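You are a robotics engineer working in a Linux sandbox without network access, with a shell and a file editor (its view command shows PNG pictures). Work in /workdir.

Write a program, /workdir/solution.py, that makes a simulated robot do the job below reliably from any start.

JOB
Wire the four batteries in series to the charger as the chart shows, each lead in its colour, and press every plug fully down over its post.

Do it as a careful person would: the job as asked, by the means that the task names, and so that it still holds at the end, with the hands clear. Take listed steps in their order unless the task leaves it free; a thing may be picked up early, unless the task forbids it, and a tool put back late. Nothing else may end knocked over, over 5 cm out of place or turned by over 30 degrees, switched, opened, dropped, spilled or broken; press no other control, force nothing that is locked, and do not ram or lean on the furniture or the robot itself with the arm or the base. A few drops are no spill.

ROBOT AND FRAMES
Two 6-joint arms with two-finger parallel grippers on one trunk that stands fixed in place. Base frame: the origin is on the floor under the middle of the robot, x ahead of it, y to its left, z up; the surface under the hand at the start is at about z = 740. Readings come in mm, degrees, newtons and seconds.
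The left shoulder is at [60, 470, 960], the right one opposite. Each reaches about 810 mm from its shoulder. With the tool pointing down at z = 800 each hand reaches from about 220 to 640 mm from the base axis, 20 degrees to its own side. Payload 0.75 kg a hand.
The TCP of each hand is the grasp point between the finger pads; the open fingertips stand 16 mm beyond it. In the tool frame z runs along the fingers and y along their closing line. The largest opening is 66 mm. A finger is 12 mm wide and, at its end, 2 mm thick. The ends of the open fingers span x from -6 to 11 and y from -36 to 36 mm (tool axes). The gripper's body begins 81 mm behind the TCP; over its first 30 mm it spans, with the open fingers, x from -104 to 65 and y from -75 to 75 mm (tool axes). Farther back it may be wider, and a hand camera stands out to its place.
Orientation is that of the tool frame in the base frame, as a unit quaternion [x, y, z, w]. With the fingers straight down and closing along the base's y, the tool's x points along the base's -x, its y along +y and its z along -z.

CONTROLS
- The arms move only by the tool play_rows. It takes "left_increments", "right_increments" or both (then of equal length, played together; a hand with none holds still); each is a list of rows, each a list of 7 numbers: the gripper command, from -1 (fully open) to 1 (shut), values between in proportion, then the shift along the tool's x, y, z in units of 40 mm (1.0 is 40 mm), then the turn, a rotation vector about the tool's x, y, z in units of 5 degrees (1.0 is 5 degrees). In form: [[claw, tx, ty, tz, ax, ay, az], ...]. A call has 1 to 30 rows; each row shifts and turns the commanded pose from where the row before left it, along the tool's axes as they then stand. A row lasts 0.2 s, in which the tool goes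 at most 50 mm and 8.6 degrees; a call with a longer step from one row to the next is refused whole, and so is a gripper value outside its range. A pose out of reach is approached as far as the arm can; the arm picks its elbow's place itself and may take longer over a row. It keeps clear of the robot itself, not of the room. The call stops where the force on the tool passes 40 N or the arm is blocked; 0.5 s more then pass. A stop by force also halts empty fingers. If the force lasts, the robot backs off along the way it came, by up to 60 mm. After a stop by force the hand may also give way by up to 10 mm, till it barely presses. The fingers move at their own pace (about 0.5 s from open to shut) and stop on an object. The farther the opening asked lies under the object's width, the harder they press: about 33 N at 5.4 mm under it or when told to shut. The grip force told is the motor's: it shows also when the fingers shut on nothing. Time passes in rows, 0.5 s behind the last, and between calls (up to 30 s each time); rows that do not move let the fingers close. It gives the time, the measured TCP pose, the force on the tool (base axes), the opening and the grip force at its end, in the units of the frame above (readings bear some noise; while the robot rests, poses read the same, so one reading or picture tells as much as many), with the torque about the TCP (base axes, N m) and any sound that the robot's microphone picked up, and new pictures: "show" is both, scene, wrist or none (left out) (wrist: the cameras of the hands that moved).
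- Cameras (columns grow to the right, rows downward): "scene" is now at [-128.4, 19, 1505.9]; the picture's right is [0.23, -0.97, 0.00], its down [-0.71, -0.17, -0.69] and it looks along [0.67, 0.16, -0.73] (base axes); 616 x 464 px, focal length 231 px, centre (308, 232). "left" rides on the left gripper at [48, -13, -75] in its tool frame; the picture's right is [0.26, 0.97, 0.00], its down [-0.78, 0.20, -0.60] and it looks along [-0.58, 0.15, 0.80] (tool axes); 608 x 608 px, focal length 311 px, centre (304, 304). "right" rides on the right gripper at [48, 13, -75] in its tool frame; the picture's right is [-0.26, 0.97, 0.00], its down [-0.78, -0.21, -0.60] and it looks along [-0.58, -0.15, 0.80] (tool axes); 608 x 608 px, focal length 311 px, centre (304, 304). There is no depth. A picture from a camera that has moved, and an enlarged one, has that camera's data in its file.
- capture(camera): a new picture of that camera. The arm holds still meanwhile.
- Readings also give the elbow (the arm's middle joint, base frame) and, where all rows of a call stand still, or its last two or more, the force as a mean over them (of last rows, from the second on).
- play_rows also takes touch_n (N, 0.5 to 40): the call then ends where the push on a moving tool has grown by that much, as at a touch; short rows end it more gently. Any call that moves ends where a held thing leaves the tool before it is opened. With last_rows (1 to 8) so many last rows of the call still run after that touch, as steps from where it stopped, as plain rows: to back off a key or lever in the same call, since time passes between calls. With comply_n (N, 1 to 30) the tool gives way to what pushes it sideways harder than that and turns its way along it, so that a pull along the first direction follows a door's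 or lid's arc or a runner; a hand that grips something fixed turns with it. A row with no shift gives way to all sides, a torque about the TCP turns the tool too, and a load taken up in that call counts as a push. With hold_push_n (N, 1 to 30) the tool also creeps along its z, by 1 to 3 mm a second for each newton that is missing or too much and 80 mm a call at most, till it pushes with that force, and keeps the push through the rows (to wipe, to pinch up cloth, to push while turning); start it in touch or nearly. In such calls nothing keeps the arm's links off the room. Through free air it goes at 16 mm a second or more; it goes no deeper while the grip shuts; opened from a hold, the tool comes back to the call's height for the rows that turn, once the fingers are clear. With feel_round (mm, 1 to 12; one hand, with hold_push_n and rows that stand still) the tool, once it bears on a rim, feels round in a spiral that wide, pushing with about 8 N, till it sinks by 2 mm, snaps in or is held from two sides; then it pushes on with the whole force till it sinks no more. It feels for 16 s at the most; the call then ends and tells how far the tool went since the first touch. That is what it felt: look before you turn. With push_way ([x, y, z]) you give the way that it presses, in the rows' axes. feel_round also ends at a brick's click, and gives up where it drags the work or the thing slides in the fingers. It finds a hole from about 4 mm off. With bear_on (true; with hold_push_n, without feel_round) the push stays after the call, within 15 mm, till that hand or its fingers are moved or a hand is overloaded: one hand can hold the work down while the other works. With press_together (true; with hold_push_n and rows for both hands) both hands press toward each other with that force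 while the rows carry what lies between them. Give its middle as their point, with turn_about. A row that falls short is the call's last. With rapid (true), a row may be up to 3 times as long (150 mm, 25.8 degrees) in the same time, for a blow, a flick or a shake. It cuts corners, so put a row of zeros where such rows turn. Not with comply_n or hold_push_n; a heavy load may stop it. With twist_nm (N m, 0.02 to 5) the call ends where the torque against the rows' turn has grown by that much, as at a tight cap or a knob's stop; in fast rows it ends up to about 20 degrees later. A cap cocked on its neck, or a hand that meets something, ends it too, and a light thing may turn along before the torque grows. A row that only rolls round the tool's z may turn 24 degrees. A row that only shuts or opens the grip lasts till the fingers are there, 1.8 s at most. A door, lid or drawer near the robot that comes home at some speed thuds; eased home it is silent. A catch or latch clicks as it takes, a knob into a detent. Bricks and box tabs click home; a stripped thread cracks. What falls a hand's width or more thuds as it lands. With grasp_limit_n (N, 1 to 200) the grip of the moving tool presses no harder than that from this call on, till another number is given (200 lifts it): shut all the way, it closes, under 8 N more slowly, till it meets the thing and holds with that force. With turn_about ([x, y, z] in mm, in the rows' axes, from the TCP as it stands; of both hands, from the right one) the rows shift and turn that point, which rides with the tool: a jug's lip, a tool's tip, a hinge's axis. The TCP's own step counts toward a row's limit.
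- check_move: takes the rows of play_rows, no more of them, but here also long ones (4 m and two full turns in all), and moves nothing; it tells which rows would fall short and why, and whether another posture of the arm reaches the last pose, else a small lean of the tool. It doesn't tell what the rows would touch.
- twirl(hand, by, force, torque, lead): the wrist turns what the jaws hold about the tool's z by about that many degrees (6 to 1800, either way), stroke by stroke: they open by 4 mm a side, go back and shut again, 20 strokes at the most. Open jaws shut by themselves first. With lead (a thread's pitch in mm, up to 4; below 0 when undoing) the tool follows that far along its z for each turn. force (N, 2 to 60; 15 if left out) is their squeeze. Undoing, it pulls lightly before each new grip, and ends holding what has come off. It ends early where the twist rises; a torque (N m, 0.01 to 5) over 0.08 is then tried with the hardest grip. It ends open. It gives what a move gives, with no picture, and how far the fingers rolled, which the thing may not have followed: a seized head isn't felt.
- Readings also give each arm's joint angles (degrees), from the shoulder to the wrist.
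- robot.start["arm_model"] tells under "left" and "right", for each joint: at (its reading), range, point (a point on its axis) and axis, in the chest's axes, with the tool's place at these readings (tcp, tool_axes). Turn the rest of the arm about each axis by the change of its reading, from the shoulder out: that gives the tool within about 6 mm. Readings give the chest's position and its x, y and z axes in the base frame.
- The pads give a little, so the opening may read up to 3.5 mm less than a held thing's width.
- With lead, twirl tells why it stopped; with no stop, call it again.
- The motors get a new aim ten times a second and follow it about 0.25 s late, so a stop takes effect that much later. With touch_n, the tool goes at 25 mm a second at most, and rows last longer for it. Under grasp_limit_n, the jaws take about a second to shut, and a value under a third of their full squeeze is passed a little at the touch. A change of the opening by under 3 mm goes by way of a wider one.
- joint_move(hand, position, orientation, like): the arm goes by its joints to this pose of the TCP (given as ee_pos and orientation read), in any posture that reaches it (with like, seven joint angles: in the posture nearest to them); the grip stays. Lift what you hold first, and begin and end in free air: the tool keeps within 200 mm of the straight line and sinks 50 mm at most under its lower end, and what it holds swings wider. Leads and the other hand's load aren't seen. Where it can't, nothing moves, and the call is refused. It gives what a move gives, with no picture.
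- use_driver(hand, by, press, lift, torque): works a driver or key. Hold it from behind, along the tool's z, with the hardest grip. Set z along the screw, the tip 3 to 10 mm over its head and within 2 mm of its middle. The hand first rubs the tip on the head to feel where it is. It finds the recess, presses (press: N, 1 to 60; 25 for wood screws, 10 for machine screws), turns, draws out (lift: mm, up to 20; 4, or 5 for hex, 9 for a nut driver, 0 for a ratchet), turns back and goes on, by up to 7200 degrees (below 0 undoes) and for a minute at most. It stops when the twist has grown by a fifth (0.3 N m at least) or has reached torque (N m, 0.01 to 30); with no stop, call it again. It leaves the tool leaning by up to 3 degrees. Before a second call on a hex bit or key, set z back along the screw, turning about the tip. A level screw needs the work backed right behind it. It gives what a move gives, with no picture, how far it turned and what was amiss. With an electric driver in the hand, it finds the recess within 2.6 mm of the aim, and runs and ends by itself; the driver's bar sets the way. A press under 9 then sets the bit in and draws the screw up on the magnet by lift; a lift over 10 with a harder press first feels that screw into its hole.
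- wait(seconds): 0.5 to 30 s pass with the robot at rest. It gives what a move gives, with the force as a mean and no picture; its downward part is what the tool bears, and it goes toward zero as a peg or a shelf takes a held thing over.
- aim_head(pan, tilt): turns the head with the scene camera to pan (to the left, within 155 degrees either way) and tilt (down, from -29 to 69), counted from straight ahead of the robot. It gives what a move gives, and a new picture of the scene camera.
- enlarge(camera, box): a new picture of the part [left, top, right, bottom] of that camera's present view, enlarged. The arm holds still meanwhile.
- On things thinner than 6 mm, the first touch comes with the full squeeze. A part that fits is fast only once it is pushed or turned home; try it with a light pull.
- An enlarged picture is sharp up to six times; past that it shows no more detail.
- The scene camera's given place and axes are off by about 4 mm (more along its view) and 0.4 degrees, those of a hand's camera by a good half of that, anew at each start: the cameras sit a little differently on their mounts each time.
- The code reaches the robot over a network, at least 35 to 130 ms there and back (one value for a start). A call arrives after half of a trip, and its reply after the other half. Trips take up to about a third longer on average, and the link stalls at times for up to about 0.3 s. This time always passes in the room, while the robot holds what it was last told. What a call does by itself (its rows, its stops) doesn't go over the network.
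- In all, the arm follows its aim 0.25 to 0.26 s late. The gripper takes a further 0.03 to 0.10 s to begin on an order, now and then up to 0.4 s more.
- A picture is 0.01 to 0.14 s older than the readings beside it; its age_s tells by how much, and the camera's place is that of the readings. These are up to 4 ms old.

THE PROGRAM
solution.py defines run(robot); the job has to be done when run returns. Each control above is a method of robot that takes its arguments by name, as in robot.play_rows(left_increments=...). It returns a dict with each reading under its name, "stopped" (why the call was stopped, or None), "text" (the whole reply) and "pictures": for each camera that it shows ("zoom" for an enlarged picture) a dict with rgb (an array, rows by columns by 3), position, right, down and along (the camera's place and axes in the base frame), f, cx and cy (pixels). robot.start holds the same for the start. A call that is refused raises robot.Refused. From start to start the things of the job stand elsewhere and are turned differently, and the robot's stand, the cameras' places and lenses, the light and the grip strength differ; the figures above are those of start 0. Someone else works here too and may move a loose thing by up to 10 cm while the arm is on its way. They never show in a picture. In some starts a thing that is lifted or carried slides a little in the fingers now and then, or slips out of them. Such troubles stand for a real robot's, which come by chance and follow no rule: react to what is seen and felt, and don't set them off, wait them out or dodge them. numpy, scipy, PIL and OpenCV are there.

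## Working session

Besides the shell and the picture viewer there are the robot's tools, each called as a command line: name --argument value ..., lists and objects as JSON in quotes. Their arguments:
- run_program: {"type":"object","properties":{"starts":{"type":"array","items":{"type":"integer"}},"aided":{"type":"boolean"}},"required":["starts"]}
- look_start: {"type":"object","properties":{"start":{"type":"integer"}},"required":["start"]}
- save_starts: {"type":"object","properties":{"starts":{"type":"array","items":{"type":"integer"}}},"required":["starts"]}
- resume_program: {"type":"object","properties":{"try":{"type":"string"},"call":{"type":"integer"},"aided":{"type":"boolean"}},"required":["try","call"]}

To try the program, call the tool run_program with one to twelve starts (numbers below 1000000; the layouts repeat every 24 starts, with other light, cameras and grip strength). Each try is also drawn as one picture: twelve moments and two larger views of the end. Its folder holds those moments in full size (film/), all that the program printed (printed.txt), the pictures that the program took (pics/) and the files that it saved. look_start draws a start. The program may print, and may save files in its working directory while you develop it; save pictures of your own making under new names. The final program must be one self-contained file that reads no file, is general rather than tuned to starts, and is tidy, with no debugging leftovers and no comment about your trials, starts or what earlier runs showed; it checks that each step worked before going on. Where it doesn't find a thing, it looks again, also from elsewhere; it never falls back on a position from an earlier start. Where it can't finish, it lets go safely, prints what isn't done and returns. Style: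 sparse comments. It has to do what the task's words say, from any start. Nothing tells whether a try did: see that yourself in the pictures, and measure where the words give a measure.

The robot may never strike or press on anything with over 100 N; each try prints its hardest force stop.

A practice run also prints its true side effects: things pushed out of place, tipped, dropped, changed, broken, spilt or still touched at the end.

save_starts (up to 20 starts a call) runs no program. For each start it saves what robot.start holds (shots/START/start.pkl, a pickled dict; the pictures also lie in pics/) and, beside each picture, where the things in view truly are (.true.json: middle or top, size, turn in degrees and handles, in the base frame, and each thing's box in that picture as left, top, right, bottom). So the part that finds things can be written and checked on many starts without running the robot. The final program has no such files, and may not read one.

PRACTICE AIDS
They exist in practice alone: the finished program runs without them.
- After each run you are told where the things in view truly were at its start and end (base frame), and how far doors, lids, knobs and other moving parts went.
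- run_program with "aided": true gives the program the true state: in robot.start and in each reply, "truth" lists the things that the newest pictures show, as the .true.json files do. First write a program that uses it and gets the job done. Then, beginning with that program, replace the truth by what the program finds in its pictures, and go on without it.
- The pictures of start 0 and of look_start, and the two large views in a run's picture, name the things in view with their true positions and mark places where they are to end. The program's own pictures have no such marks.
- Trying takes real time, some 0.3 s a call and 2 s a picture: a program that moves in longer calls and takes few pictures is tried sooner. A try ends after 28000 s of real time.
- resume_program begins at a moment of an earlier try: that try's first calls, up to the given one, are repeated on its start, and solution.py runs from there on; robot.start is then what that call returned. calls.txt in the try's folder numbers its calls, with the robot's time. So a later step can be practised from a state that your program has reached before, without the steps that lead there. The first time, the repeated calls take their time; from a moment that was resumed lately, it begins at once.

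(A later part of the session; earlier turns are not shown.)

```bash
cd /workdir; cat plan.py model.py
```

```text
# ---------------------------------------------------------------- planning

def grips():
    """Ways to hold a plug, as the fingers' frame in the plug's, and the cost of each.

    Third comes how the plug leans, with each grip, when it is set down on the table.
    """
    frames, costs, leans = [], [], []
    for azimuth in range(0, 360, 10):
        aside = abs(wrap(2 * azimuth)) / 2
        for tilt in range(-50, 66, 5):
            R = ori(azimuth, tilt)
            # With the boot under a finger only the plug's top can be held.
            over_boot = 4.3 + 4.7 * abs(R[2, 2]) + 5 * abs(R[2, 0])
            height, depth, cost = (3, 7 + 3.5 * ramp(abs(tilt), 25, 40), (aside / 40) ** 2) if aside <= 30 else (over_boot, 11, 3)
            frames.append(frame(R, UP * height - depth * R[:, 2]))
            costs.append(cost + min(((tilt - 30) / 22) ** 2, 2 + abs(tilt - 30) / 30))
            lean = np.clip(tilt - np.clip(tilt, -22, 35), -22, 22)
            leans.append(frame(Rot.from_rotvec(lean * R[:, 1], degrees=True).as_matrix(), UP * (1 + abs(lean) / 7)))
    return np.array(frames), np.array(costs), np.array(leans)


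GRIPS, GRIP_COST, LEANS = grips()
AROUND = np.arange(-180, 180, 10)
LANDING = 197.0  # this far from a post the free plug of a lead is set down,
LAID = 172.0  # and to about this distance it is drawn
SKEWS = (-45, 45)  # its top is turned so far from the cable's way, so that it comes to lie on a known side
HANG = 270.0  # a plug this high above the table has its mate hanging free,
OVERHANG = 50.0  # this far out along the boot
TIPS = np.vstack([P[:4] * (1 - t) + P[4:] * t for P in fingers(OPEN) + fingers(21) for t in (0, 0.3)])
BODY = np.vstack([P[:4] * (1 - t) + P[4:] * t for P in fingers(OPEN) for t in (0.65, 1)] + fingers(OPEN, FINGER_ROOT)
                 + [lattice(-15, 15, -75, 75, -77, -77), lattice(35, 65, -30, 30, -79, -79),
                    lattice(65, 65, -30, 30, -110, -110), lattice(-115, -60, -21, 21, -95, -95),
                    lattice(-115, -115, -21, 21, -135, -135)])


def yaw(T):
    """Which way a plug's boot would point if it were stood up."""
    return heading(swing(T[:3, 2], UP) @ T[:3, 0])


def placed(poses, P):
    return P @ np.swapaxes(poses[:, :3, :3], 1, 2) + poses[:, None, :3, 3]


def likeness(poses, T):
    """3 for a pose that is turned as T is, 2.7 at about 30 degrees from it."""
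    return np.einsum('nij,ij->n', poses[:, :3, :3], T[:3, :3])


def lying(spot, toward_anchor, top):
    """A plug on its side, with its boot turned up by the cable."""
    z, pull = toward(top), toward(toward_anchor) + UP
    x = unit(pull - z * (pull @ z))
    return frame(np.column_stack([x, np.cross(z, x), z]), (*spot[:2], TABLE + 11))


class Plan:
    """One pick and place, to a post or to the table. goal is the plug's pose at the end, landing its mate's place."""

    def __init__(self, cost, arm=None, plug=None, grip=None, goal=None, post=None, landing=None):
        self.cost, self.arm, self.plug, self.grip = cost, arm, plug, grip
        self.goal, self.post, self.landing = goal, post, landing

    def route(self, start, held):
        """The hand's way from having lifted the plug to holding it above its goal."""
        if self.landing is not None:
            return self.laying(start, held)
        if self.post:
            return self.circling(start, shifted(self.goal, UP * 70) @ inv(held))
        return self.arm.sweep(start, shifted(self.goal, UP * 30) @ inv(held))

    def laying(self, start, held):
        """Lift the lead till its free plug hangs, set that down and draw it along."""
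        arm, plug = self.arm, self.plug
        tail = plug.mate.at if plug.mate else np.array([EDGE + 10, plug.at[1], TABLE])
        back = unit((plug.at - tail) * [1, 1, 0])
        radius = min(norm(plug.at - tail), 205)
        rise = [tail + radius * (back * np.cos(a) + UP * np.sin(a)) for a in np.radians((25, 42, 60, 77))]
        rise = [p for p in rise if p[2] > start[2, 3]] + [np.append((tail + 45 * back)[:2], TABLE + HANG)]
        lift = [arm.within_reach(frame(start[:3, :3], p)) for p in rise]
        boot = toward(yaw(self.goal))
        over = (self.landing - OVERHANG * boot)[:2]
        end = self.goal[:3, 3] + (20 * boot + 40 * UP if self.post else 20 * UP)
        way = [*np.linspace((*over, TABLE + HANG), (*over, TABLE + 205), 6), *np.linspace((*over, TABLE + 205), end, 10)]
        down = [arm.within_reach(frame(self.goal[:3, :3], p) @ inv(held)) for p in way]
        return lift + arm.sweep(lift[-1], down[0]) + down[:1] * 4 + down

    def circling(self, start, end):
        """Take a lead's second plug up and round the first."""
        arm, anchor = self.arm, self.plug.anchor
        out, to = start[:3, 3] - anchor, end[:3, 3] - anchor
        way = unit(out * [1, 1, 0])
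        lift = [frame(start[:3, :3], anchor + way * min(s, out @ way) + UP * h) for s, h in ((160, -10), (125, 80))]
        lift = [arm.within_reach(T) for T in lift if T[2, 3] > start[2, 3]] or [start]
        out = lift[-1][:3, 3] - anchor

        def track(t):
            flat = toward(heading(out) + t * wrap(heading(to) - heading(out)))
            return anchor + flat * ((1 - t) * norm(out[:2]) + t * norm(to[:2])) + UP * ((1 - t) * out[2] + t * to[2])

        return lift + arm.sweep(lift[-1], end, track)


def cheapest(plans):
    return min(plans, key=lambda plan: plan.cost, default=Plan(np.inf))


class Planner:
    def __init__(self, arms, rack):
        self.arms, self.rack = arms, rack
        self.plugs, self.tables = [], {}
        self.forgive()

    def forgive(self):
        self.blame = {arm: np.zeros(len(GRIPS)) for arm in self.arms}
        self.stood = 0

    def shun(self, plan):
        """Make the grips that are like one that has failed dearer."""
        self.blame[plan.arm] += 2 * ramp(likeness(GRIPS, plan.grip), 2.7, 3)

    def update(self, plugs):
        if [p for p in plugs if p.post] != [p for p in self.plugs if p.post]:
            self.tables = {}
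        self.plugs = plugs

    def post(self, name):
        return apply(self.rack, (*POSTS[name], SEAT))

    def room(self, P, plugs=(), blocks=BLOCKS):
        """Distance of points from the table, the rack and the plugs."""
        Q = apply(inv(self.rack), P).astype(np.float32)
        d = Q[..., 2].copy()
        for block in blocks.astype(np.float32):
            d = np.minimum(d, norm(np.maximum(np.maximum(block[::2] - Q, Q - block[1::2]), 0)))
        for plug in plugs:
            for ball in plug.balls():
                d = np.minimum(d, norm(P - ball[:3]) - ball[3])
        return d

    def risk(self, arm, hands, plugs):
        """Cost of hand poses: it grows near joint limits and near things."""
        margin = arm.margin(hands)
        ok = margin > 0
        cost = np.where(ok, 3 * ramp(margin, 14, 0) ** 2 + 4 * ramp(margin, 4, 0), np.inf)
        for P, least, enough in ((TIPS, 0.01, 3), (BODY, 4, 18)):
            T = hands[ok]
            if len(T):
                near = [p for p in plugs if norm(T[:, :3, 3] - p.at).min() < norm(P).max() + 50]
                d = self.room(placed(T, P), near).min(1)
                cost[ok] += np.where(d > least, 4 * ramp(d, enough, least) ** 2, np.inf)
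                ok = np.isfinite(cost)
        return cost

    def grasp(self, arm, pose, others, anchor=None):
        """Cost of each grip on a plug on the table, whose cable may rise to an anchor."""
        hands = pose @ GRIPS
        cost = GRIP_COST + self.risk(arm, hands, others)
        if anchor is not None:
            ok = np.isfinite(cost)
            cable = (arch(pose, anchor)[2::3] - hands[ok, None, :3, 3]) @ hands[ok, :3, :3]
            cost[ok] += 4 * ramp(norm(cable[:, :, None] - BODY).min((1, 2)), 22, 10)
        return cost

    def take(self, arm, plug):
        """Cost of each grip on a plug where it lies; the one that the hand is ready for comes cheaper."""
        hands = plug.pose @ GRIPS
        anchor = None if plug.anchor is None else plug.mate.pose
        cost = self.grasp(arm, plug.pose, [p for p in self.plugs if p is not plug], anchor) + self.blame[arm]
        cost[np.minimum(arm.margin(frame(p=UP * 35) @ hands), arm.margin(hovering(hands, 45))) < 0] = np.inf
        if norm(arm.hand[:3, 3] - plug.at) < 110:
            cost -= 0.8 * ramp(likeness(hands, arm.hand), 2.5, 3)
        return cost

    def put(self, arm, post):
        """Cost of holding a plug on a post, by the way its boot points and by grip, and the wrist's winding."""
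        if (arm, post) not in self.tables:
            hands = np.array([turned(a, self.post(post)) for a in AROUND])[:, None] @ GRIPS[None]
            cost = self.risk(arm, hands, [p for p in self.plugs if p.post and p.post != post])
            cost[arm.margin(frame(p=UP * 70) @ hands) < 0] = np.inf
            cost += 6 * ramp(GRIPS[:, 2, 0], -0.2, 0.2) + np.where(GRIPS[:, 2, 0] > 0.2, np.inf, 0)  # fingers hide the post
            ok = np.isfinite(cost)
            cameras = (hands[ok] @ inv(arm.tips) @ arm.camera)[:, None, :3, :]
            rays = apply(self.rack, lattice(-55, 55, -176, 176, TOP, TOP)) - UP * 25 - cameras[..., 3]
            in_view = np.sum(unit(rays) * cameras[..., 2], -1) > 0.72
            cost[ok] += 5 * ramp(np.sum(in_view * ramp(norm(rays), 330, 150), -1), 14, 2)
            self.tables[arm, post] = cost, arm.winding(hands)
        return self.tables[arm, post]

    def closing(self, arm, pose, anchor, post):
        """Cost of bringing a lead's second plug from pose to a post, the first being home at anchor."""
        cost, winding = self.put(arm, post)
        before, after = heading(anchor[:3, 3] - pose[:3, 3]), heading(anchor[:3, 3] - self.post(post))
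        bow = wrap(AROUND - after)
        natural = wrap(after - before) + bow - wrap(yaw(pose) - before)
        best_bow = np.clip(-wrap(yaw(anchor) - after - 180), -55, 55)
        # The wrist has to turn the way that does not wind the cable up.
        unwound = abs(winding - arm.winding(pose @ GRIPS) - natural[:, None]) < 150
        return np.where(unwound, cost + (((bow - best_bow) / 45) ** 2)[:, None], np.inf)

    def second(self, plug, post):
        plans = []
        for arm in self.arms:
            cost = self.take(arm, plug) + self.closing(arm, plug.pose, plug.mate.pose, post)
            a, g = np.unravel_index(cost.argmin(), cost.shape)
            plans.append(Plan(cost[a, g], arm, plug, GRIPS[g], turned(AROUND[a], self.post(post)), post))
        return cheapest(plans)

    def outlook(self, post, other, skew=0):
        """For each way that a first plug's boot may point, the cost of taking the free plug on to the other post.

        The free plug stands straight out from the boot, or with a skew lies to one side of it.
        """
        if (post, other, skew) not in self.tables:
            costs = np.full(len(AROUND), np.inf)
            arms = [arm for arm in self.arms if self.put(arm, other)[0].min() < 12]
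            for i, boot in enumerate(AROUND):
                anchor, a = turned(boot, self.post(post)), boot - skew
                spot = np.append((self.post(post) + LAID * toward(a))[:2], TABLE + 15)
                if not arms or self.room(spot + UP * 70, (), BLOCKS[:5]) < 55 or spot[0] > self.rack[0, 3]:
                    continue
                poses = [lying(spot, a + 180, a + skew * k) for k in (0.7, 1.5)] if skew else [turned(a + 180, spot)]
                costs[i] = np.mean([min(16, *(np.min(self.grasp(arm, pose, [Plug(None, anchor)], anchor)
                                                     + self.closing(arm, pose, anchor, other)) for arm in arms))
                                    for pose in poses])
            beside = np.minimum(costs, 14)
            self.tables[post, other, skew] = (2 * costs + np.roll(beside, 1) + np.roll(beside, -1)) / 4
        return self.tables[post, other, skew]

    def clutter(self, P, plug):
        """Cost of laying a lead along the points P among the other loose leads."""
        others = [p for p in self.plugs if p not in (plug, plug.mate) and not p.post]
        cost = 0.0
        if others:
            cost += 8 * ramp(min(norm((P - p.at)[:, :2]).min() for p in others), 65, 25) ** 2
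            cables = [p.cable for p in others if p.mate]
            if cables:
                cost += 2.5 * ramp(norm((P[:, None] - np.vstack(cables))[..., :2]).min(), 28, 10)
        return cost + 20 * ramp(P[:, 0].min() - EDGE, 45, 10)

    def first(self, plug, post, other):
        """Bring a lead's first plug to a post, and lay the second where it can be taken next."""
        here, plans = self.post(post), []
        takes = [self.take(arm, plug) for arm in self.arms]
        for skew in SKEWS:
            draws = [here + np.outer((LAID, LANDING), toward(boot - skew)) for boot in AROUND]
            laying = self.outlook(post, other, skew) + [self.clutter(P, plug) for P in draws]
            for arm, take in zip(self.arms, takes):
                if (arm, post, skew) not in self.tables:
                    high = np.array([turned(boot, P[1] - OVERHANG * toward(boot) + UP * (HANG - SEAT))
                                     for boot, P in zip(AROUND, draws)])
                    self.tables[arm, post, skew] = 4 * ramp(arm.margin(high[:, None] @ GRIPS[None]), 2, -12)
                cost = take + self.put(arm, post)[0] + self.tables[arm, post, skew] + laying[:, None]
                a, g = np.unravel_index(cost.argmin(), cost.shape)
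                plans.append(Plan(cost[a, g], arm, plug, GRIPS[g], turned(AROUND[a], here), post, draws[a][1]))
        return cheapest(plans)

    def stand(self, plug, other):
        """Stand a lead's free plug upright, where it can be taken on to the other post."""
        anchor, plans = plug.mate, []
        others = [p for p in self.plugs if p is not plug]
        for arm in self.arms:
            take = self.take(arm, plug)
            g = np.nonzero(take < 14)[0]
            for a, outlook in zip(AROUND, self.outlook(anchor.post, other)):
                astray = abs(wrap(a - yaw(anchor.pose)))
                if not len(g) or astray > 45 or outlook > 12:
                    continue
                spot = np.append((anchor.at + LAID * toward(a))[:2], TABLE + 15)
                for twist in (-20, 0, 20):
                    goals = turned(a + 180 + twist, spot) @ LEANS[g]
                    turn = abs(arm.joints(goals @ GRIPS[g]) - arm.joints(plug.pose @ GRIPS[g])).max(1)
                    cost = (take[g] + self.risk(arm, goals @ GRIPS[g], others) + 20 * ramp(turn, 110, 190) + outlook
                            + self.clutter(spot[None], plug) + (astray / 25) ** 2 + abs(twist) / 20 + 3 * self.stood)
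                    plans.append(Plan(cost.min(), arm, plug, GRIPS[g[cost.argmin()]], goals[cost.argmin()]))
        return cheapest(plans)

    def again(self, plug):
        """Press a plug on a post once more."""
        a = abs(wrap(AROUND - yaw(plug.pose))).argmin()
        costs = [GRIP_COST + self.put(arm, plug.post)[0][a] + self.blame[arm] for arm in self.arms]
        return cheapest(Plan(cost.min(), arm, plug, GRIPS[cost.argmin()], plug.pose, plug.post)
                        for arm, cost in zip(self.arms, costs))

    def aside(self, plug, near):
        """Lay a lead out afresh, both plugs upright, on a free part of the table near a given point."""
        spots = []
        for x in range(320, 471, 25):
            for y in range(-450, 451, 50):
                for a in (-110, -90, -70, 70, 90, 110):
                    line = np.array([x, y, TABLE + 15]) + np.outer(np.linspace(0, SPAN, 12), toward(a))
                    cost = norm((line.mean(0) - near)[:2]) / 100 + 10 * ramp(self.room(line + UP * 60).min(), 70, 40)
                    spots.append((cost + 2 * self.clutter(line, plug), turned(a, line[0])))
        spots = sorted(spots, key=lambda spot: spot[0])[:30]
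        others = [p for p in self.plugs if p not in (plug, plug.mate)]
        plans = []
        for arm in self.arms:
            take = self.take(arm, plug)
            for cost, goal in spots:
                hands = goal @ LEANS @ GRIPS
                high = frame(p=goal[:3, 0] * (SPAN - 10) + UP * HANG) @ hands
                cost = cost + take + self.risk(arm, hands, others) + 4 * ramp(arm.margin(high), 2, -12)
                g = cost.argmin()
                plans.append(Plan(cost[g], arm, plug, GRIPS[g], goal @ LEANS[g], None, apply(goal, (SPAN + 40, 0, 0))))
        return cheapest(plans)

    def passable(self, plan):
        """Whether the arm can go the whole way without the hand touching the rack or its plugs."""
        start = shifted(plan.plug.pose @ plan.grip, UP * 35)
        path = straight(start, plan.route(start, inv(plan.grip)), 40)
        posted = [p for p in self.plugs if p.post and p is not plan.plug]
        log('   route room %.0f' % self.room(placed(path, BODY), posted).min(), 'n', len(path))
        return plan.arm.can_follow(path) and self.room(placed(path, BODY), posted).min() > 2

    def adapt(self, plan):
        """Turn the goal about its post a little, if the way that the plug has come to be held calls for it."""
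        turns = np.array([0, -8, 8, -16, 16, -24, 24])
        goals = np.array([plan.goal @ turned(a) for a in turns])
        hands = goals @ inv(plan.arm.held)
        cost = self.risk(plan.arm, hands, [p for p in self.plugs if p.post and p is not plan.plug]) + abs(turns) / 10
        plan.goal = goals[np.argmin(cost + 10 * ramp(plan.arm.margin(frame(p=UP * 60) @ hands), 1, -4))]


# ---------------------------------------------------------------- the things

TABLE = 740.0
EDGE = 280.0  # x of the table's front edge
TOP = 93.0  # battery lids above the table
SEAT = TOP + 17  # middle of a plug that is home
SPAN = 220.0  # a stretched lead, from plug to plug

# The rack's frame: origin on the table under its middle, x to the rear, y to the left.
BATTERIES = (142.5, 47.5, -47.5, -142.5)
POSTS = {'charger +': (0.0, 235.0), 'charger -': (0.0, -235.0),
         **{f'{n} {sign}': (x, y) for n, y in enumerate(BATTERIES, 1) for sign, x in (('-', -42.0), ('+', 42.0))}}

# The chart, from right to left so that no lead arches over a post still to be used; nearer post first.
CHART = [('black', 'charger -', '4 -'), ('yellow', '3 -', '4 +'), ('yellow', '2 -', '3 +'),
         ('yellow', '1 -', '2 +'), ('red', 'charger +', '1 +')]

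BLOCKS = np.array([[-56, 56, -177, 177, 0, TOP], [-10, 10, -205, 205, 0, TOP + 5], [-23, 23, 214, 256, 0, TOP],
                   [-23, 23, -256, -214, 0, TOP], [110, 260, -125, 125, 0, 85], [-66, 66, -190, 190, 0, 19],
                   [-72, 72, -276, 276, 0, 4]])


def rack_parts():
    """Convex parts of the rack, each with its colour and the colour around it."""
    post = lathe([(4.96, 2), (4.96, 13.9), (4.35, 15.3), (2.9, 15.95)], 24)
    collar = lathe([(12.4, 0), (12.4, 1.95)])
    marks = (box(-40.5, -35.8, -28.4, -18.8, 0, 0), box(37.8, 48, -24.9, -22.5, 0, 0),
             box(41.7, 44.1, -28.9, -18.6, 0, 0), box(-55.4, -55.4, -17.1, 17.1, -62.4, -27.9),
             box(-9.2, 8.4, -34, 34, 2.9, 3.6))
    parts = [(post + [x, y, TOP], 'grey', None) for x, y in POSTS.values()]
    for y in BATTERIES:
        lid = np.array([0, y, TOP])
        parts += [(collar + lid + [-42, 0, 0], 'black', 'green'), (collar + lid + [42, 0, 0], 'red', 'green'),
                  (bevelled(55.5, 34.35, -25, 0, 1.8) + lid, 'green', None)]
        parts += [(mark + lid, 'grey', 'green') for mark in marks]
    for colour, y in (('red', 235), ('black', -235)):
        parts.append((bevelled(22.2, 20.1, 4, TOP - 0.3, 4) + [0, y, 0], colour, None))
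    return parts + [(box(-22.5, -22.5, -244, -226, TOP - 30.1, TOP - 21.5), 'grey', 'black')]


RACK = rack_parts()

# A plug's frame: origin in its middle, z to its top, x along the boot where the cable leaves it.
PLUG = lathe([(10.4, -15), (11, -14.2), (11, 13.2), (10.5, 14.5), (9.2, 15)])
BOOT = lathe([(4.7, 9), (3.0, 20.5)], 16)[:, [2, 0, 1]] - [0, 0, 3]

FINGER = np.array([[x, y, 15.67] for x in (-4.8, 5.16) for y in (0.05, 1.64)]
                  + [[x, y, -32] for x in (-21.19, 15.28) for y in (4.41, 20.81)])
FINGER_ROOT = np.array([[x, y, z] for x, z in ((-28, -50), (22, -48), (20, -62), (-20, -62)) for y in (5.5, 32)])


def fingers(width, shape=FINGER):
    return [(shape + [0, width / 2, 0]) * [1, side, 1] for side in (1, -1)]


def plug_parts(colour):
    return [(PLUG, colour, None), (BOOT, colour, None)]


def seat(post, boot=0.0):
    return turned(boot, (*POSTS[post], SEAT))


def resting_height(plug):
    return TABLE + 15 * abs(plug[2, 2]) + 11 * norm(plug[:2, 2])
```

```bash
cd /workdir; cat vis.py
```

```text
from itertools import combinations

import cv2
import numpy as np
from scipy.spatial.transform import Rotation as Rot

# ---------------------------------------------------------------- geometry (mm, degrees, 4x4 poses)

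UP = np.array([0.0, 0.0, 1.0])


def norm(v):
    return np.sqrt(np.einsum('...i,...i', v, v))


def unit(v):
    v = np.asarray(v, float)
    return v / (norm(v)[..., None] + 1e-12)


def ramp(x, lo, hi):
    return np.clip((x - lo) / (hi - lo), 0, 1)


def wrap(a):
    return (a + 180) % 360 - 180


def heading(v):
    return np.degrees(np.arctan2(v[..., 1], v[..., 0]))


def toward(azimuth):
    return turned(azimuth)[:3, 0]


def angle(a, b):
    return np.degrees(np.arccos(np.clip(unit(a) @ unit(b), -1, 1)))


def frame(R=np.eye(3), p=(0, 0, 0)):
    T = np.eye(4)
    T[:3, :3], T[:3, 3] = R, p
    return T


def turned(azimuth, p=(0, 0, 0), back=0.0):
    return frame(Rot.from_euler('ZY', [azimuth, -back], degrees=True).as_matrix(), p)


def ori(azimuth=0.0, tilt=0.0):
    """The tool pointing down, its tip swung by tilt toward azimuth."""
    return Rot.from_euler('ZY', [azimuth, 180 - tilt], degrees=True).as_matrix()


def swing(a, b):
    return Rot.from_rotvec(unit(np.cross(a, b)) * angle(a, b), degrees=True).as_matrix()


def inv(T):
    return frame(T[:3, :3].T, -T[:3, :3].T @ T[:3, 3])


def apply(T, P):
    return np.asarray(P, float) @ T[:3, :3].T + T[:3, 3]


def shifted(T, d):
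    return frame(T[:3, :3], T[:3, 3] + d)


def between(A, B, t):
    turn = Rot.from_matrix(A[:3, :3].T @ B[:3, :3]).as_rotvec()
    return frame(A[:3, :3] @ Rot.from_rotvec(turn * t).as_matrix(), A[:3, 3] + (B[:3, 3] - A[:3, 3]) * t)


def gap(A, B):
    return norm(A[:3, 3] - B[:3, 3]), np.degrees(Rot.from_matrix(A[:3, :3].T @ B[:3, :3]).magnitude())


def lathe(profile, n=36):
    around = np.arange(n) * 2 * np.pi / n
    return np.array([[r * np.cos(a), r * np.sin(a), z] for r, z in profile for a in around])


def box(x0, x1, y0, y1, z0, z1):
    return np.array([[x, y, z] for x in (x0, x1) for y in (y0, y1) for z in (z0, z1)], float)


def bevelled(a, b, z0, z1, c):
    return np.vstack([box(c - a, a - c, c - b, b - c, z0, z1), box(-a, a, c - b, b - c, z0 + c, z1 - c),
                      box(c - a, a - c, -b, b, z0 + c, z1 - c)])


def lattice(x0, x1, y0, y1, z0, z1, step=26):
    axes = [np.linspace(a, b, int(np.ceil((b - a) / step)) + 1) for a, b in ((x0, x1), (y0, y1), (z0, z1))]
    return np.stack(np.meshgrid(*axes), -1).reshape(-1, 3)


# ---------------------------------------------------------------- fitting shapes to pictures

class View:
    """A white-balanced picture with its camera."""

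    def __init__(self, pic):
        R = Rot.from_matrix(np.column_stack([pic['right'], pic['down'], pic['along']])).as_matrix()
        self.T = frame(R, pic['position'])
        self.f = float(pic['f'])
        self.c = np.array([pic['cx'], pic['cy']], float) - 0.5
        rgb = np.asarray(pic['rgb'])[:, :, :3].astype(np.float32)
        self.h, self.w = rgb.shape[:2]
        px = rgb[::4, ::4].reshape(-1, 3)
        hi, lo = px.max(1), px.min(1)
        pale = px[(hi - lo < 0.38 * hi) & (hi > 0.55 * np.percentile(hi, 90))]
        grey = np.median(pale, 0) if len(pale) > 50 else np.full(3, 150.0)
        self.rgb = rgb / grey.astype(np.float32)
        self.hidden = np.zeros((self.h, self.w), np.uint8)
        r, g, b = cv2.split(cv2.GaussianBlur(self.rgb, (0, 0), 0.7))
        hi = np.maximum(np.maximum(r, g), b)
        level = hi + 0.08
        sat = (hi - np.minimum(np.minimum(r, g), b)) / level
        self.map = {
            'green': ramp((g - np.maximum(r, b)) / level, 0.10, 0.30),
            'red': ramp((r - np.maximum(g, b)) / level, 0.32, 0.50),
            'yellow': ramp((np.minimum(r, g) - b) / level, 0.22, 0.42) * ramp((r - g) / level, -0.15, -0.05),
            'black': ramp(hi, 0.50, 0.32) * ramp(sat, 0.38, 0.22),
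            'grey': ramp(hi, 0.36, 0.52) * ramp(sat, 0.42, 0.22)}

    @property
    def eye(self):
        return self.T[:3, 3]

    def project(self, P):
        Q = (P - self.eye) @ self.T[:3, :3]
        return Q[..., :2] / np.maximum(Q[..., 2:], 1.0) * self.f + self.c

    def scale(self, p):
        return self.f / max((p - self.eye) @ self.T[:3, 2], 1.0)

    def ray(self, uv):
        d = (np.asarray(uv, float) - self.c) / self.f
        return unit(np.concatenate([d, np.ones_like(d[..., :1])], -1) @ self.T[:3, :3].T)

    def on_plane(self, uv, z):
        d = self.ray(uv)
        return self.eye + d * (z - self.eye[2]) / d[..., 2:]

    def mask(self, *bodies, grow=0):
        mask = np.zeros_like(self.hidden)
        for P in bodies:
            P = P[(P - self.eye) @ self.T[:3, 2] > 4]
            if len(P) > 2:
                hull = cv2.convexHull(np.clip(self.project(P) * 4, -2e4, 2e4).astype(np.int32))
                cv2.fillConvexPoly(mask, hull, 1, shift=2)
                if grow:
                    cv2.polylines(mask, [hull], True, 1, 2 * grow, shift=2)
        return mask


def sample(img, uv):
    uv = uv.astype(np.float32)
    return cv2.remap(img, uv[..., 0], uv[..., 1], cv2.INTER_LINEAR, borderMode=cv2.BORDER_REPLICATE)


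def outline(view, P, spacing=3.0):
    """Points on the silhouette of the convex body P, and their outward normals in the picture."""
    if ((P - view.eye) @ view.T[:3, 2]).min() < 15:
        return np.zeros((0, 3)), np.zeros((0, 2))
    uv = view.project(P)
    this = cv2.convexHull(uv.astype(np.float32), returnPoints=False)[:, 0]
    following = np.roll(this, -1)
    edge = uv[following] - uv[this]
    length = norm(edge) + 1e-9
    ends = np.cumsum(length)
    n = int(np.clip(ends[-1] / spacing, 8, 300))
    s = (np.arange(n) + 0.5) * ends[-1] / n
    k = np.searchsorted(ends, s)
    t = (1 - (ends[k] - s) / length[k])[:, None]
    points = P[this[k]] * (1 - t) + P[following[k]] * t
    normals = unit(edge[k][:, ::-1] * [1, -1])
    return points, normals * np.sign(np.sum(normals * (view.project(points) - uv[this].mean(0)), 1))[:, None]


def find_edges(view, uv, normals, inside, outside, reach):
    """Offset along each normal to the nearest step out of the inside colour, and its strength."""
    steps = np.arange(-reach - 4, reach + 5)
    grid = uv[:, None] + steps[None, :, None] * normals[:, None]

    def fall(colour):
        m = sample(view.map[colour], grid)
        return (m[:, 1:-7] + m[:, 2:-6] + m[:, 3:-5] - m[:, 5:-3] - m[:, 6:-2] - m[:, 7:-1]) / 3

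    score = np.minimum(fall(inside), -fall(outside)) if outside else fall(inside)
    blocked = sample(view.hidden, grid)
    score *= (blocked[:, 1:-7] == 0) & (blocked[:, 7:-1] == 0)
    offsets = steps[4:-4]
    best = np.argmax(score * (1 - 0.4 * (offsets / (reach + 1)) ** 2), 1)
    at = uv + offsets[best][:, None] * normals
    fine = np.arange(-3, 3.01, 0.5)
    profile = sample(view.rgb, at[:, None] + fine[None, :, None] * normals[:, None])
    slope = np.einsum('nkc,nc->nk', np.diff(profile, axis=1), profile[:, -1] - profile[:, 0])
    slope = np.maximum(slope, 0) ** 2 + 1e-12
    shift = slope @ (fine[:-1] + 0.25) / slope.sum(1)
    return offsets[best] + shift, ramp(score[np.arange(len(uv)), best], 0.3, 0.6)


def match(view, parts, T, pivot, reach, joined):
    """Edge offsets along the model's outline, their weights, and how they change with its pose."""
    found = [np.zeros((0, 8))]
    bodies = [apply(T, part[0]) for part in parts]
    for body, (_, inside, outside) in zip(bodies, parts):
        points, normals = outline(view, body)
        uv = view.project(points)
        keep = (uv > 4).all(1) & (uv < [view.w - 5, view.h - 5]).all(1)
        if keep.any():
            keep &= sample(view.hidden, uv[None])[0] == 0
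        for other in bodies if joined else ():
            if other is not body:
                hull = cv2.convexHull(view.project(other).astype(np.float32))
                keep &= np.array([cv2.pointPolygonTest(hull, tuple(p), True) < -1.5 for p in uv], bool)
        if keep.any():
            points, normals = points[keep], normals[keep]
            offset, weight = find_edges(view, uv[keep], normals, inside, outside, reach)
            q = (points - view.eye) @ view.T[:3, :3]
            push = np.column_stack([normals, -np.sum(normals * q[:, :2], 1) / q[:, 2]]) * view.f / q[:, 2:]
            push = push @ view.T[:3, :3].T
            found.append(np.column_stack([push, np.cross(points - pivot, push), offset, weight]))
    found = np.vstack(found)
    return found[:, :6], found[:, 6], found[:, 7]


def fit(views, parts, poses, slack, reaches, pivot=(0, 0, 0), starts=None, joined=False):
    """Move a model till its outline lies on the edges in the pictures.

    It has one orientation, but a place of its own in each view. slack is how far (mm, degrees) it may
    be from the given poses. Returns the new poses and, for each view, the points matched and looked for.
    """
    n = len(views)
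    now = list(starts or poses)
    prior = np.diag(np.append(np.full(3 * n, slack[0]), np.radians(np.ones(3) * slack[1])) ** -2.0)
    for reach in reaches:
        centres = [apply(T, pivot) for T in now]
        terms = [match(view, parts, T, c, reach, joined) for view, T, c in zip(views, now, centres)]
        J = np.vstack([np.hstack([np.kron(np.eye(n)[i], t[0][:, :3]), t[0][:, 3:]]) for i, t in enumerate(terms)])
        offset, weight = (np.concatenate([t[k] for t in terms]) for k in (1, 2))
        drift = np.concatenate([c - apply(T, pivot) for c, T in zip(centres, poses)]
                               + [Rot.from_matrix(now[0][:3, :3] @ poses[0][:3, :3].T).as_rotvec()])
        step = np.zeros(3 * n + 3)
        for width in reach / np.arange(1, 5):
            trust = weight / (1 + ((offset - J @ step) / max(width, 0.6)) ** 2) ** 2
            step = np.linalg.solve(J.T @ (J * trust[:, None]) + prior, J.T @ (trust * offset) - prior @ drift)
        R = Rot.from_rotvec(step[-3:]).as_matrix()
        now = [frame(R, c + d - R @ c) @ T for T, c, d in zip(now, centres, step.reshape(-1, 3))]
    hits = np.split(weight * np.exp(-(offset - J @ step) ** 2), np.cumsum([len(t[1]) for t in terms])[:-1])
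    return now, np.array([[h.sum(), len(h)] for h in hits])


def align(view, parts, T, span):
    """Turn T about the camera to where, within span pixels, its edges match best."""
    size, pad = 2 * span + 1, 2 * span + 8
    soft = {name: np.pad(cv2.GaussianBlur(view.map[name], (0, 0), 1.5) * (view.hidden == 0), pad)
            for name in {name for part in parts for name in part[1:] if name}}

    def window(name, p):
        x, y = np.round(p).astype(int) + pad - span
        return soft[name][y:y + size, x:x + size]

    score, spots = np.zeros((size, size), np.float32), []
    for P, inside, outside in parts:
        points, normals = outline(view, apply(T, P), 5)
        for p, n in zip(view.project(points), 3 * normals):
            if -span < p[0] < view.w + span and -span < p[1] < view.h + span:
                score += window(inside, p - n) * (window(outside, p + n) if outside else 1 - window(inside, p + n))
                spots.append(p)
    if not spots:
        return T
    k = np.arange(-span, span + 1) / span
    score *= 1 - 0.15 * (k[:, None] ** 2 + k[None] ** 2)
    y, x = np.unravel_index(score.argmax(), score.shape)
    middle = np.median(spots, 0)
    R = swing(view.ray(middle), view.ray(middle + [x - span, y - span]))
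    return frame(R, view.eye - R @ view.eye) @ T
```

```bash
cd /workdir; cat see.py
```

```text
# ---------------------------------------------------------------- finding the rack, plugs and leads

def find_rack(view):
    """The rack's pose in a view of the whole bench, or None."""
    v, u = np.nonzero(view.map['green'] > 0.5)
    P = view.on_plane(np.column_stack([u, v]), TABLE + TOP)
    P = P[(P[:, 0] < 700) & (abs(P[:, 1]) < 400)]
    if len(P) < 500:
        return None
    near = P[P[:, 0] < np.percentile(P[:, 0], 60)]
    T = turned(-np.degrees(np.arctan(np.polyfit(near[:, 1], near[:, 0], 1)[0])),
               (np.median(P[:, 0]) + 25, np.mean(np.percentile(near[:, 1], (2, 98))), TABLE))
    T = align(view, RACK, T, 45)
    (T,), score = fit([view], RACK, [T], (20, 3), (14, 10, 8, 5, 3, 2, 2), (0, 0, TOP))
    return T if score[0, 0] > 0.2 * score[0, 1] else None


def blobs(view, colour, radius, allowed):
    """Middles of the patches of a colour that are as thick as a plug, whose radius is given in pixels."""
    mask = ((view.map[colour] > 0.5) & (view.hidden == 0)).astype(np.uint8)
    _, labels, stats, _ = cv2.connectedComponentsWithStats(1 - mask, connectivity=4)
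    mask |= (stats[:, cv2.CC_STAT_AREA] < 1.2 * radius ** 2)[labels]
    depth = cv2.distanceTransform(mask, cv2.DIST_L2, 5)
    weight = cv2.GaussianBlur(depth, (0, 0), 0.4 * radius) * (depth > 0.62 * radius) * allowed
    spots = []
    while weight.max() > 0 and len(spots) < 16:
        v, u = np.unravel_index(weight.argmax(), weight.shape)
        if depth[v, u] < 1.7 * radius:
            spots.append(np.array([u, v], float))
        cv2.circle(weight, (int(u), int(v)), int(1.6 * depth[v, u]) + 1, 0, -1)
    return spots


def cylinder(eye, rays, radius, lo, hi):
    """Distance along rays to a cylinder round the z axis (infinite where they miss), and its normals there."""
    a, b = np.sum(rays[..., :2] ** 2, -1) + 1e-9, np.sum(eye[..., :2] * rays[..., :2], -1)
    half = np.sqrt(np.maximum(b * b - a * (np.sum(eye[..., :2] ** 2, -1) - radius ** 2), 0)) / a
    ends = [(z - eye[..., 2]) / (rays[..., 2] + 1e-9) for z in (lo, hi)]
    side, end = -b / a - half, np.minimum(*ends)
    t = np.maximum(side, end)
    normals = np.where((side > end)[..., None], (eye + t[..., None] * rays) * [1, 1, 0] / radius, -np.sign(rays) * UP)
    return np.where(t < np.minimum(side + 2 * half, np.maximum(*ends)), t, np.inf), normals


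def mismatch(view, colour, poses):
    """How badly each pose explains the plug's patch of colour and the shading in it; 1 is not at all."""
    middle = poses[0, :3, 3]
    grid = np.mgrid[-26:26.1:1.3, -26:26.1:1.3].reshape(2, -1).T
    uv = view.project(middle) + grid[norm(grid) < 26] * view.scale(middle)
    uv = uv[sample(view.hidden, uv[None])[0] == 0]
    inside = sample(view.map[colour], uv[None])[0] if len(uv) else np.zeros(0)
    if (inside > 0.5).sum() < 30:
        return np.ones(len(poses))
    light = np.log(sample(view.rgb, uv[None])[0].max(1) + 0.03)
    inner = sample(cv2.erode(view.map[colour], np.ones((3, 3))), uv[None])[0] > 0.5
    R = poses[:, :3, :3]
    eye, rays = (view.eye - poses[:, None, :3, 3]) @ R, view.ray(uv) @ R
    t, normals = cylinder(eye, rays, 11, -15, 15)
    P = eye + np.minimum(t, 1e4)[..., None] * rays
    r = norm(P[..., :2])
    hole, rim = (P[..., 2] < -14.9) & (r < 5.5), (abs(P[..., 2]) > 13) & (r > 9)
    rim |= (P[..., 2] < -14.9) & (abs(r - 6.5) < 1)
    for radius, lo, hi in ((4.3, 9, 15), (3.4, 15, 20.5), (2.5, 20.5, 28)):
        s, n = cylinder((eye + 3 * UP)[..., [1, 2, 0]], rays[..., [1, 2, 0]], radius, lo, hi)
        normals = np.where((s < t)[..., None], n[..., [2, 0, 1]], normals)
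        hole, rim, t = hole & (s >= t), rim & (s >= t), np.minimum(s, t)
    hit = np.isfinite(t)
    # Brightness goes with the way a surface faces, and falls toward the table.
    n = normals @ np.swapaxes(R, 1, 2)
    h = np.where(hit, view.eye[2] + np.minimum(t, 1e4) * view.ray(uv)[:, 2] - middle[2], 0)[..., None] / 15
    X = np.concatenate([n, n * n, n * np.roll(n, 1, -1), h, h * h], -1)
    spread = np.mean(abs(light - np.median(light[inside > 0.5]))[inside > 0.5]) + 0.02
    weight = hit * inner * ~hole * ~rim
    for _ in range(2):
        W = np.swapaxes(X * weight[..., None], 1, 2)
        off = light - (X @ np.linalg.solve(W @ X + 0.05 * np.eye(11), (W @ light)[..., None]))[..., 0]
        weight = weight / (1 + (off / spread) ** 2)
    shade = np.where(hole, ramp(off, -0.2, 0), 1 - np.exp(-(1.6 * off / spread) ** 2))
    shade = np.where(inner & ~rim, shade, 0.25)
    return np.where(hit, 1 - inside * (1 - shade), inside).sum(1) / inside.sum()


def fit_plug(views, centres, colour, anchor=None):
    """Poses of a plug that may lie any way up near the given centres, and the share of its outline seen.

    anchor is where the other end of its lead is held, if it is.
    """
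    def refined(parts, R, near, reaches, slack=40):
        poses, score = fit(views, parts, [frame(R, p) for p in centres], (8, slack), reaches,
                           starts=[frame(R, T[:3, 3]) for T in near], joined=True)
        return np.mean(score[:, 0] / (score[:, 1] + 6)), poses

    def doubt(poses, turns):
        turn = poses[0] @ turns
        cost = np.mean([mismatch(view, colour, T @ turns) for view, T in zip(views, poses)], 0)
        cost += 0.3 * ramp(turn[:, 2, 0], -0.35, -0.6) + 0.1 * ramp(turn[:, 2, 2], -0.3, -0.7)
        if anchor is not None:
            cost += 0.1 * ramp(turn[:, :3, 0] @ unit(anchor - centres[0]), 0.3, -0.3)
        return cost - 0.02 * (turn[:, 2, 2] > 0.98) - 0.02 * (abs(turn[:, 2, 2]) < 0.05)

    parts = plug_parts(colour)
    reach = int(np.clip(4 * views[-1].scale(centres[-1]), 5, 14))
    leans = [(0, 0)] + [(a, 45) for a in range(0, 360, 60)] + [(a, 90) for a in range(0, 180, 45)]
    bodies = [refined(parts[:1], turned(a, back=b)[:3, :3], [frame(p=p) for p in centres], (reach, reach // 2, 3, 2))
              for a, b in leans]
    bodies.sort(key=lambda body: -body[0])
    # The outline is nearly the same whichever end is nearer.
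    (share, best), ray = bodies[0], unit(centres[-1] - views[-1].eye)
    bodies.insert(1, refined(parts[:1], swing(UP, best[0][:3, 2] - 2 * ray * (ray @ best[0][:3, 2])), best, (3, 2)))
    distinct = []
    for _, poses in (body for body in bodies if body[0] > 0.7 * share or body is bodies[0]):
        if all(abs(poses[0][:3, 2] @ other[0][:3, 2]) < 0.96 for other in distinct):
            distinct.append(poses)
    turns = np.array([turned(0, back=flip) @ turned(a) for flip in (0, 180) for a in range(0, 360, 10)])
    results = []
    for poses in distinct[:3]:
        slack = 40
        if abs(poses[0][2, 2]) < 0.35:
            slack = 0.5
            poses = refined(parts[:1], swing(UP, poses[0][:3, 2] * [1, 1, 0]), poses, (3, 2), slack)[1]
        cost = doubt(poses, turns)
        for k in cost.reshape(2, -1).argmin(1) + [0, len(turns) // 2]:
            share, found = refined(parts, (poses[0] @ turns[k])[:3, :3], poses, (4, 3, 2, 2), slack)
            results.append((doubt(found, turns[:1])[0] - 0.3 * share, found, share))
            if DEBUG > 1: print('      %.3f %.2f %.3f' % (results[-1][0] + 0.3 * share, share, results[-1][0]), desc(found[0]))
    return min(results, key=lambda result: result[0])[1:]


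def arch(A, B):
    """A smooth curve of the cable's length from plug A to plug B."""
    a, b = apply(A, (21, 0, -3)), apply(B, (21, 0, -3))
    t = np.linspace(0, 1, 37)[:, None]
    curves = [(1 - t) ** 3 * a + 3 * t * (1 - t) ** 2 * (a + k * A[:3, 0]) + 3 * t * t * (1 - t) * (b + k * B[:3, 0])
              + t ** 3 * b for k in range(30, 170, 10)]
    return min(curves, key=lambda P: abs(norm(np.diff(P, axis=0)).sum() - (SPAN - 42)))


def trace(view, colour, A, B):
    """The best way for a cable from plug A to plug B through the picture, and the share of it in colour."""
    curve = arch(A, B)
    uv = view.project(curve)
    normals = unit(np.gradient(uv, axis=0))[:, ::-1] * [1, -1]
    aside = np.arange(-40, 41) * view.scale(curve[0])
    grid = uv[:, None] + aside[None, :, None] * normals[:, None]
    seen = sample(cv2.GaussianBlur(view.map[colour], (0, 0), 1.0), grid)
    jump = np.subtract.outer(np.arange(81), np.arange(81))
    total, back = -0.1 * (np.arange(81) - 40.0) ** 2, []
    for row in seen[1:]:
        options = total[None] - 0.012 * jump ** 2
        back.append(options.argmax(1))
        total = options.max(1) + row
    path = [np.argmax(total - 0.1 * (np.arange(81) - 40.0) ** 2)]
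    for came in back[::-1]:
        path.insert(0, came[path[0]])
    rows = np.arange(len(uv))
    way = grid[rows, path]
    length = norm(np.diff(view.on_plane(way, curve[:, 2:]), axis=0)).sum()
    steps = np.diff(curve, axis=0)
    bend = np.max(norm(np.diff(unit(steps), axis=0)) / norm(steps[1:]))
    return way, seen[rows, path].mean() - ramp(abs(length - (SPAN - 42)), 25, 100) - 0.4 * ramp(bend, 0.08, 0.3)


class Plug:
    def __init__(self, colour, pose, post=None):
        self.colour, self.pose, self.post = colour, pose, post
        self.firm = False  # seen to be fully down on its post
        self.proud = None  # how high it then seemed to stand to the head camera
        self.mate = None  # the plug at the cable's other end
        self.way = self.cable = None  # the cable in the picture and on the table
        self.sights = []  # views of the plug, each with where its middle is in it

    @property
    def at(self):
        return self.pose[:3, 3]

    @property
    def anchor(self):
        """Where the other end of its lead is, if that is on a post."""
        return self.mate.at if self.mate and self.mate.post else None

    def balls(self):
        """Spheres (x, y, z, radius) that fill the plug and its boot."""
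        spheres = ((0, 0, 4, 15), (0, 0, -4, 15), (19, 0, -3, 4), (29, 0, -3, 3))
        return [np.append(apply(self.pose, s[:3]), s[3]) for s in spheres]


def standing_proud(view, plug):
    """How far above its seat a plug on a post stands, or None if the post is bare."""
    core = view.mask(apply(plug.pose, lathe([(4, -12), (4, 8)]))) > 0
    if view.map[plug.colour][core].mean() < 0.55 and view.map['grey'][core].mean() > 0.25:
        return None
    reach = int(np.clip(4 * view.scale(plug.at), 4, 14))
    (seen,), score = fit([view], plug_parts(plug.colour), [plug.pose], (4, 2), (reach, reach // 2, 3, 2, 2), joined=True)
    ray = unit(plug.at - view.eye)
    across = UP - 0.94 * ray[2] * ray
    log('   proud', plug.post, '%.1f' % (across @ (seen[:3, 3] - plug.at) / across[2]), seen[:3, 3] - plug.at, score[0], 'core %.2f' % view.map[plug.colour][core].mean())
    return across @ (seen[:3, 3] - plug.at) / across[2]


def on_post(view, plug):
    """The pose of a plug that was put on a post, from close by, or None if it is not there."""
    parts = plug_parts(plug.colour)
    if plug.colour != 'yellow':
        view.hidden |= view.mask(apply(plug.pose, lathe([(12.4, -17), (12.4, -15)])), grow=2)
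    starts = [plug.pose, shifted(plug.pose, 5 * UP)]
    starts += [shifted(plug.pose, 7 * UP) @ turned(a, back=15) @ turned(-a) @ frame(p=2 * UP) for a in range(0, 360, 90)]
    fits = [fit([view], parts, [T], (3, 10), (10, 6, 4, 3, 2, 2), (0, 0, -12), joined=True) for T in starts]
    (seen,), ((hits, n),) = max(fits, key=lambda found: found[1][0] @ [1, -0.3] - 0.3 * angle(found[0][0][:3, 2], UP))
    core = view.mask(apply(seen, lathe([(5, -10), (5, 10)]))) > view.hidden
    log('   posted', plug.post, seen[:3, 3] - plug.at, 'lean', seen[:2, 2] * 57.3, '%.0f/%.0f' % (hits, n), 'core %.2f' % (view.map[plug.colour][core].sum() / (core.sum() + 1)))
    return seen if hits > 0.3 * n and core.any() and view.map[plug.colour][core].mean() > 0.6 else None


def loose_plugs(view, rack, colour, most):
    """The plugs of a colour that lie on the table."""
    P = view.on_plane(np.dstack(np.meshgrid(np.arange(view.w), np.arange(view.h))), TABLE + 15)
    allowed = (P[..., 0] > 255) & (P[..., 0] < rack[0, 3] + 90) & (abs(P[..., 1]) < 620)
    view.hidden |= view.mask(*(apply(rack, box(*block)) for block in BLOCKS[:5]), grow=2)
    found = []
    for spot in blobs(view, colour, 11 * view.scale(np.median(P[allowed > view.hidden], 0)), allowed):
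        (pose,), share = fit_plug([view], [view.on_plane(spot, TABLE + 15)], colour)
        pose[:3, 3] = view.on_plane(view.project(pose[:3, 3]), resting_height(pose))
        found.append((share, Plug(colour, pose)))
        found[-1][1].sights = [(view, pose[:3, 3].copy())]
    plugs = []
    for share, plug in sorted(found, key=lambda f: -f[0]):
        if share > 0.35 and all(norm(plug.at - other.at) > 17 for other in plugs):
            plugs.append(plug)
            plug.share = share  #dev
    return plugs[:most]


def pair_up(view, plugs):
    """Give each plug the mate that its cable leads to."""
    links = {(a, b): trace(view, a.colour, a.pose, b.pose) for a, b in combinations(plugs, 2)
             if a.colour == b.colour and not (a.post and b.post) and norm(a.at - b.at) < SPAN + 20}

    def best(rest):
        if len(rest) < 2:
            return 0, []
        options = [best(rest[1:])]
        for b in rest[1:]:
            if (rest[0], b) in links:
                total, pairs = best([p for p in rest[1:] if p is not b])
                options.append((total + links[rest[0], b][1] + 1.5, pairs + [(rest[0], b)]))
        return max(options, key=lambda option: option[0])

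    for a, b in best(plugs)[1]:
        a.mate, b.mate = b, a
        a.link = b.link = links[a, b][1]  #dev
        a.way, b.way = links[a, b][0], links[a, b][0][::-1]
        a.cable = b.cable = view.on_plane(a.way, TABLE + 5)


def lies_under(view, a, b):
    """Whether the lead of plug a passes under that of plug b."""
    def fine(way):
        return np.column_stack([np.interp(np.arange(0, len(way) - 1, 0.2), np.arange(len(way)), c) for c in way.T])

    mine, theirs = fine(a.way), fine(b.way)
    apart = norm(mine[:, None] - theirs[None])
    close = apart.min(1) < 2.0
    if not close.any():
        return False
    i = np.nonzero(close)[0]
    j = apart[i].argmin(1)
    if a.colour == b.colour:
        # A cable is highest next to its plugs.
        return np.minimum(j, len(theirs) - j).min() < np.minimum(i, len(mine) - i).min()
    spots = (mine[i] + theirs[j])[None] / 2
    return sample(view.map[b.colour], spots).mean() > sample(view.map[a.colour], spots).mean()
```

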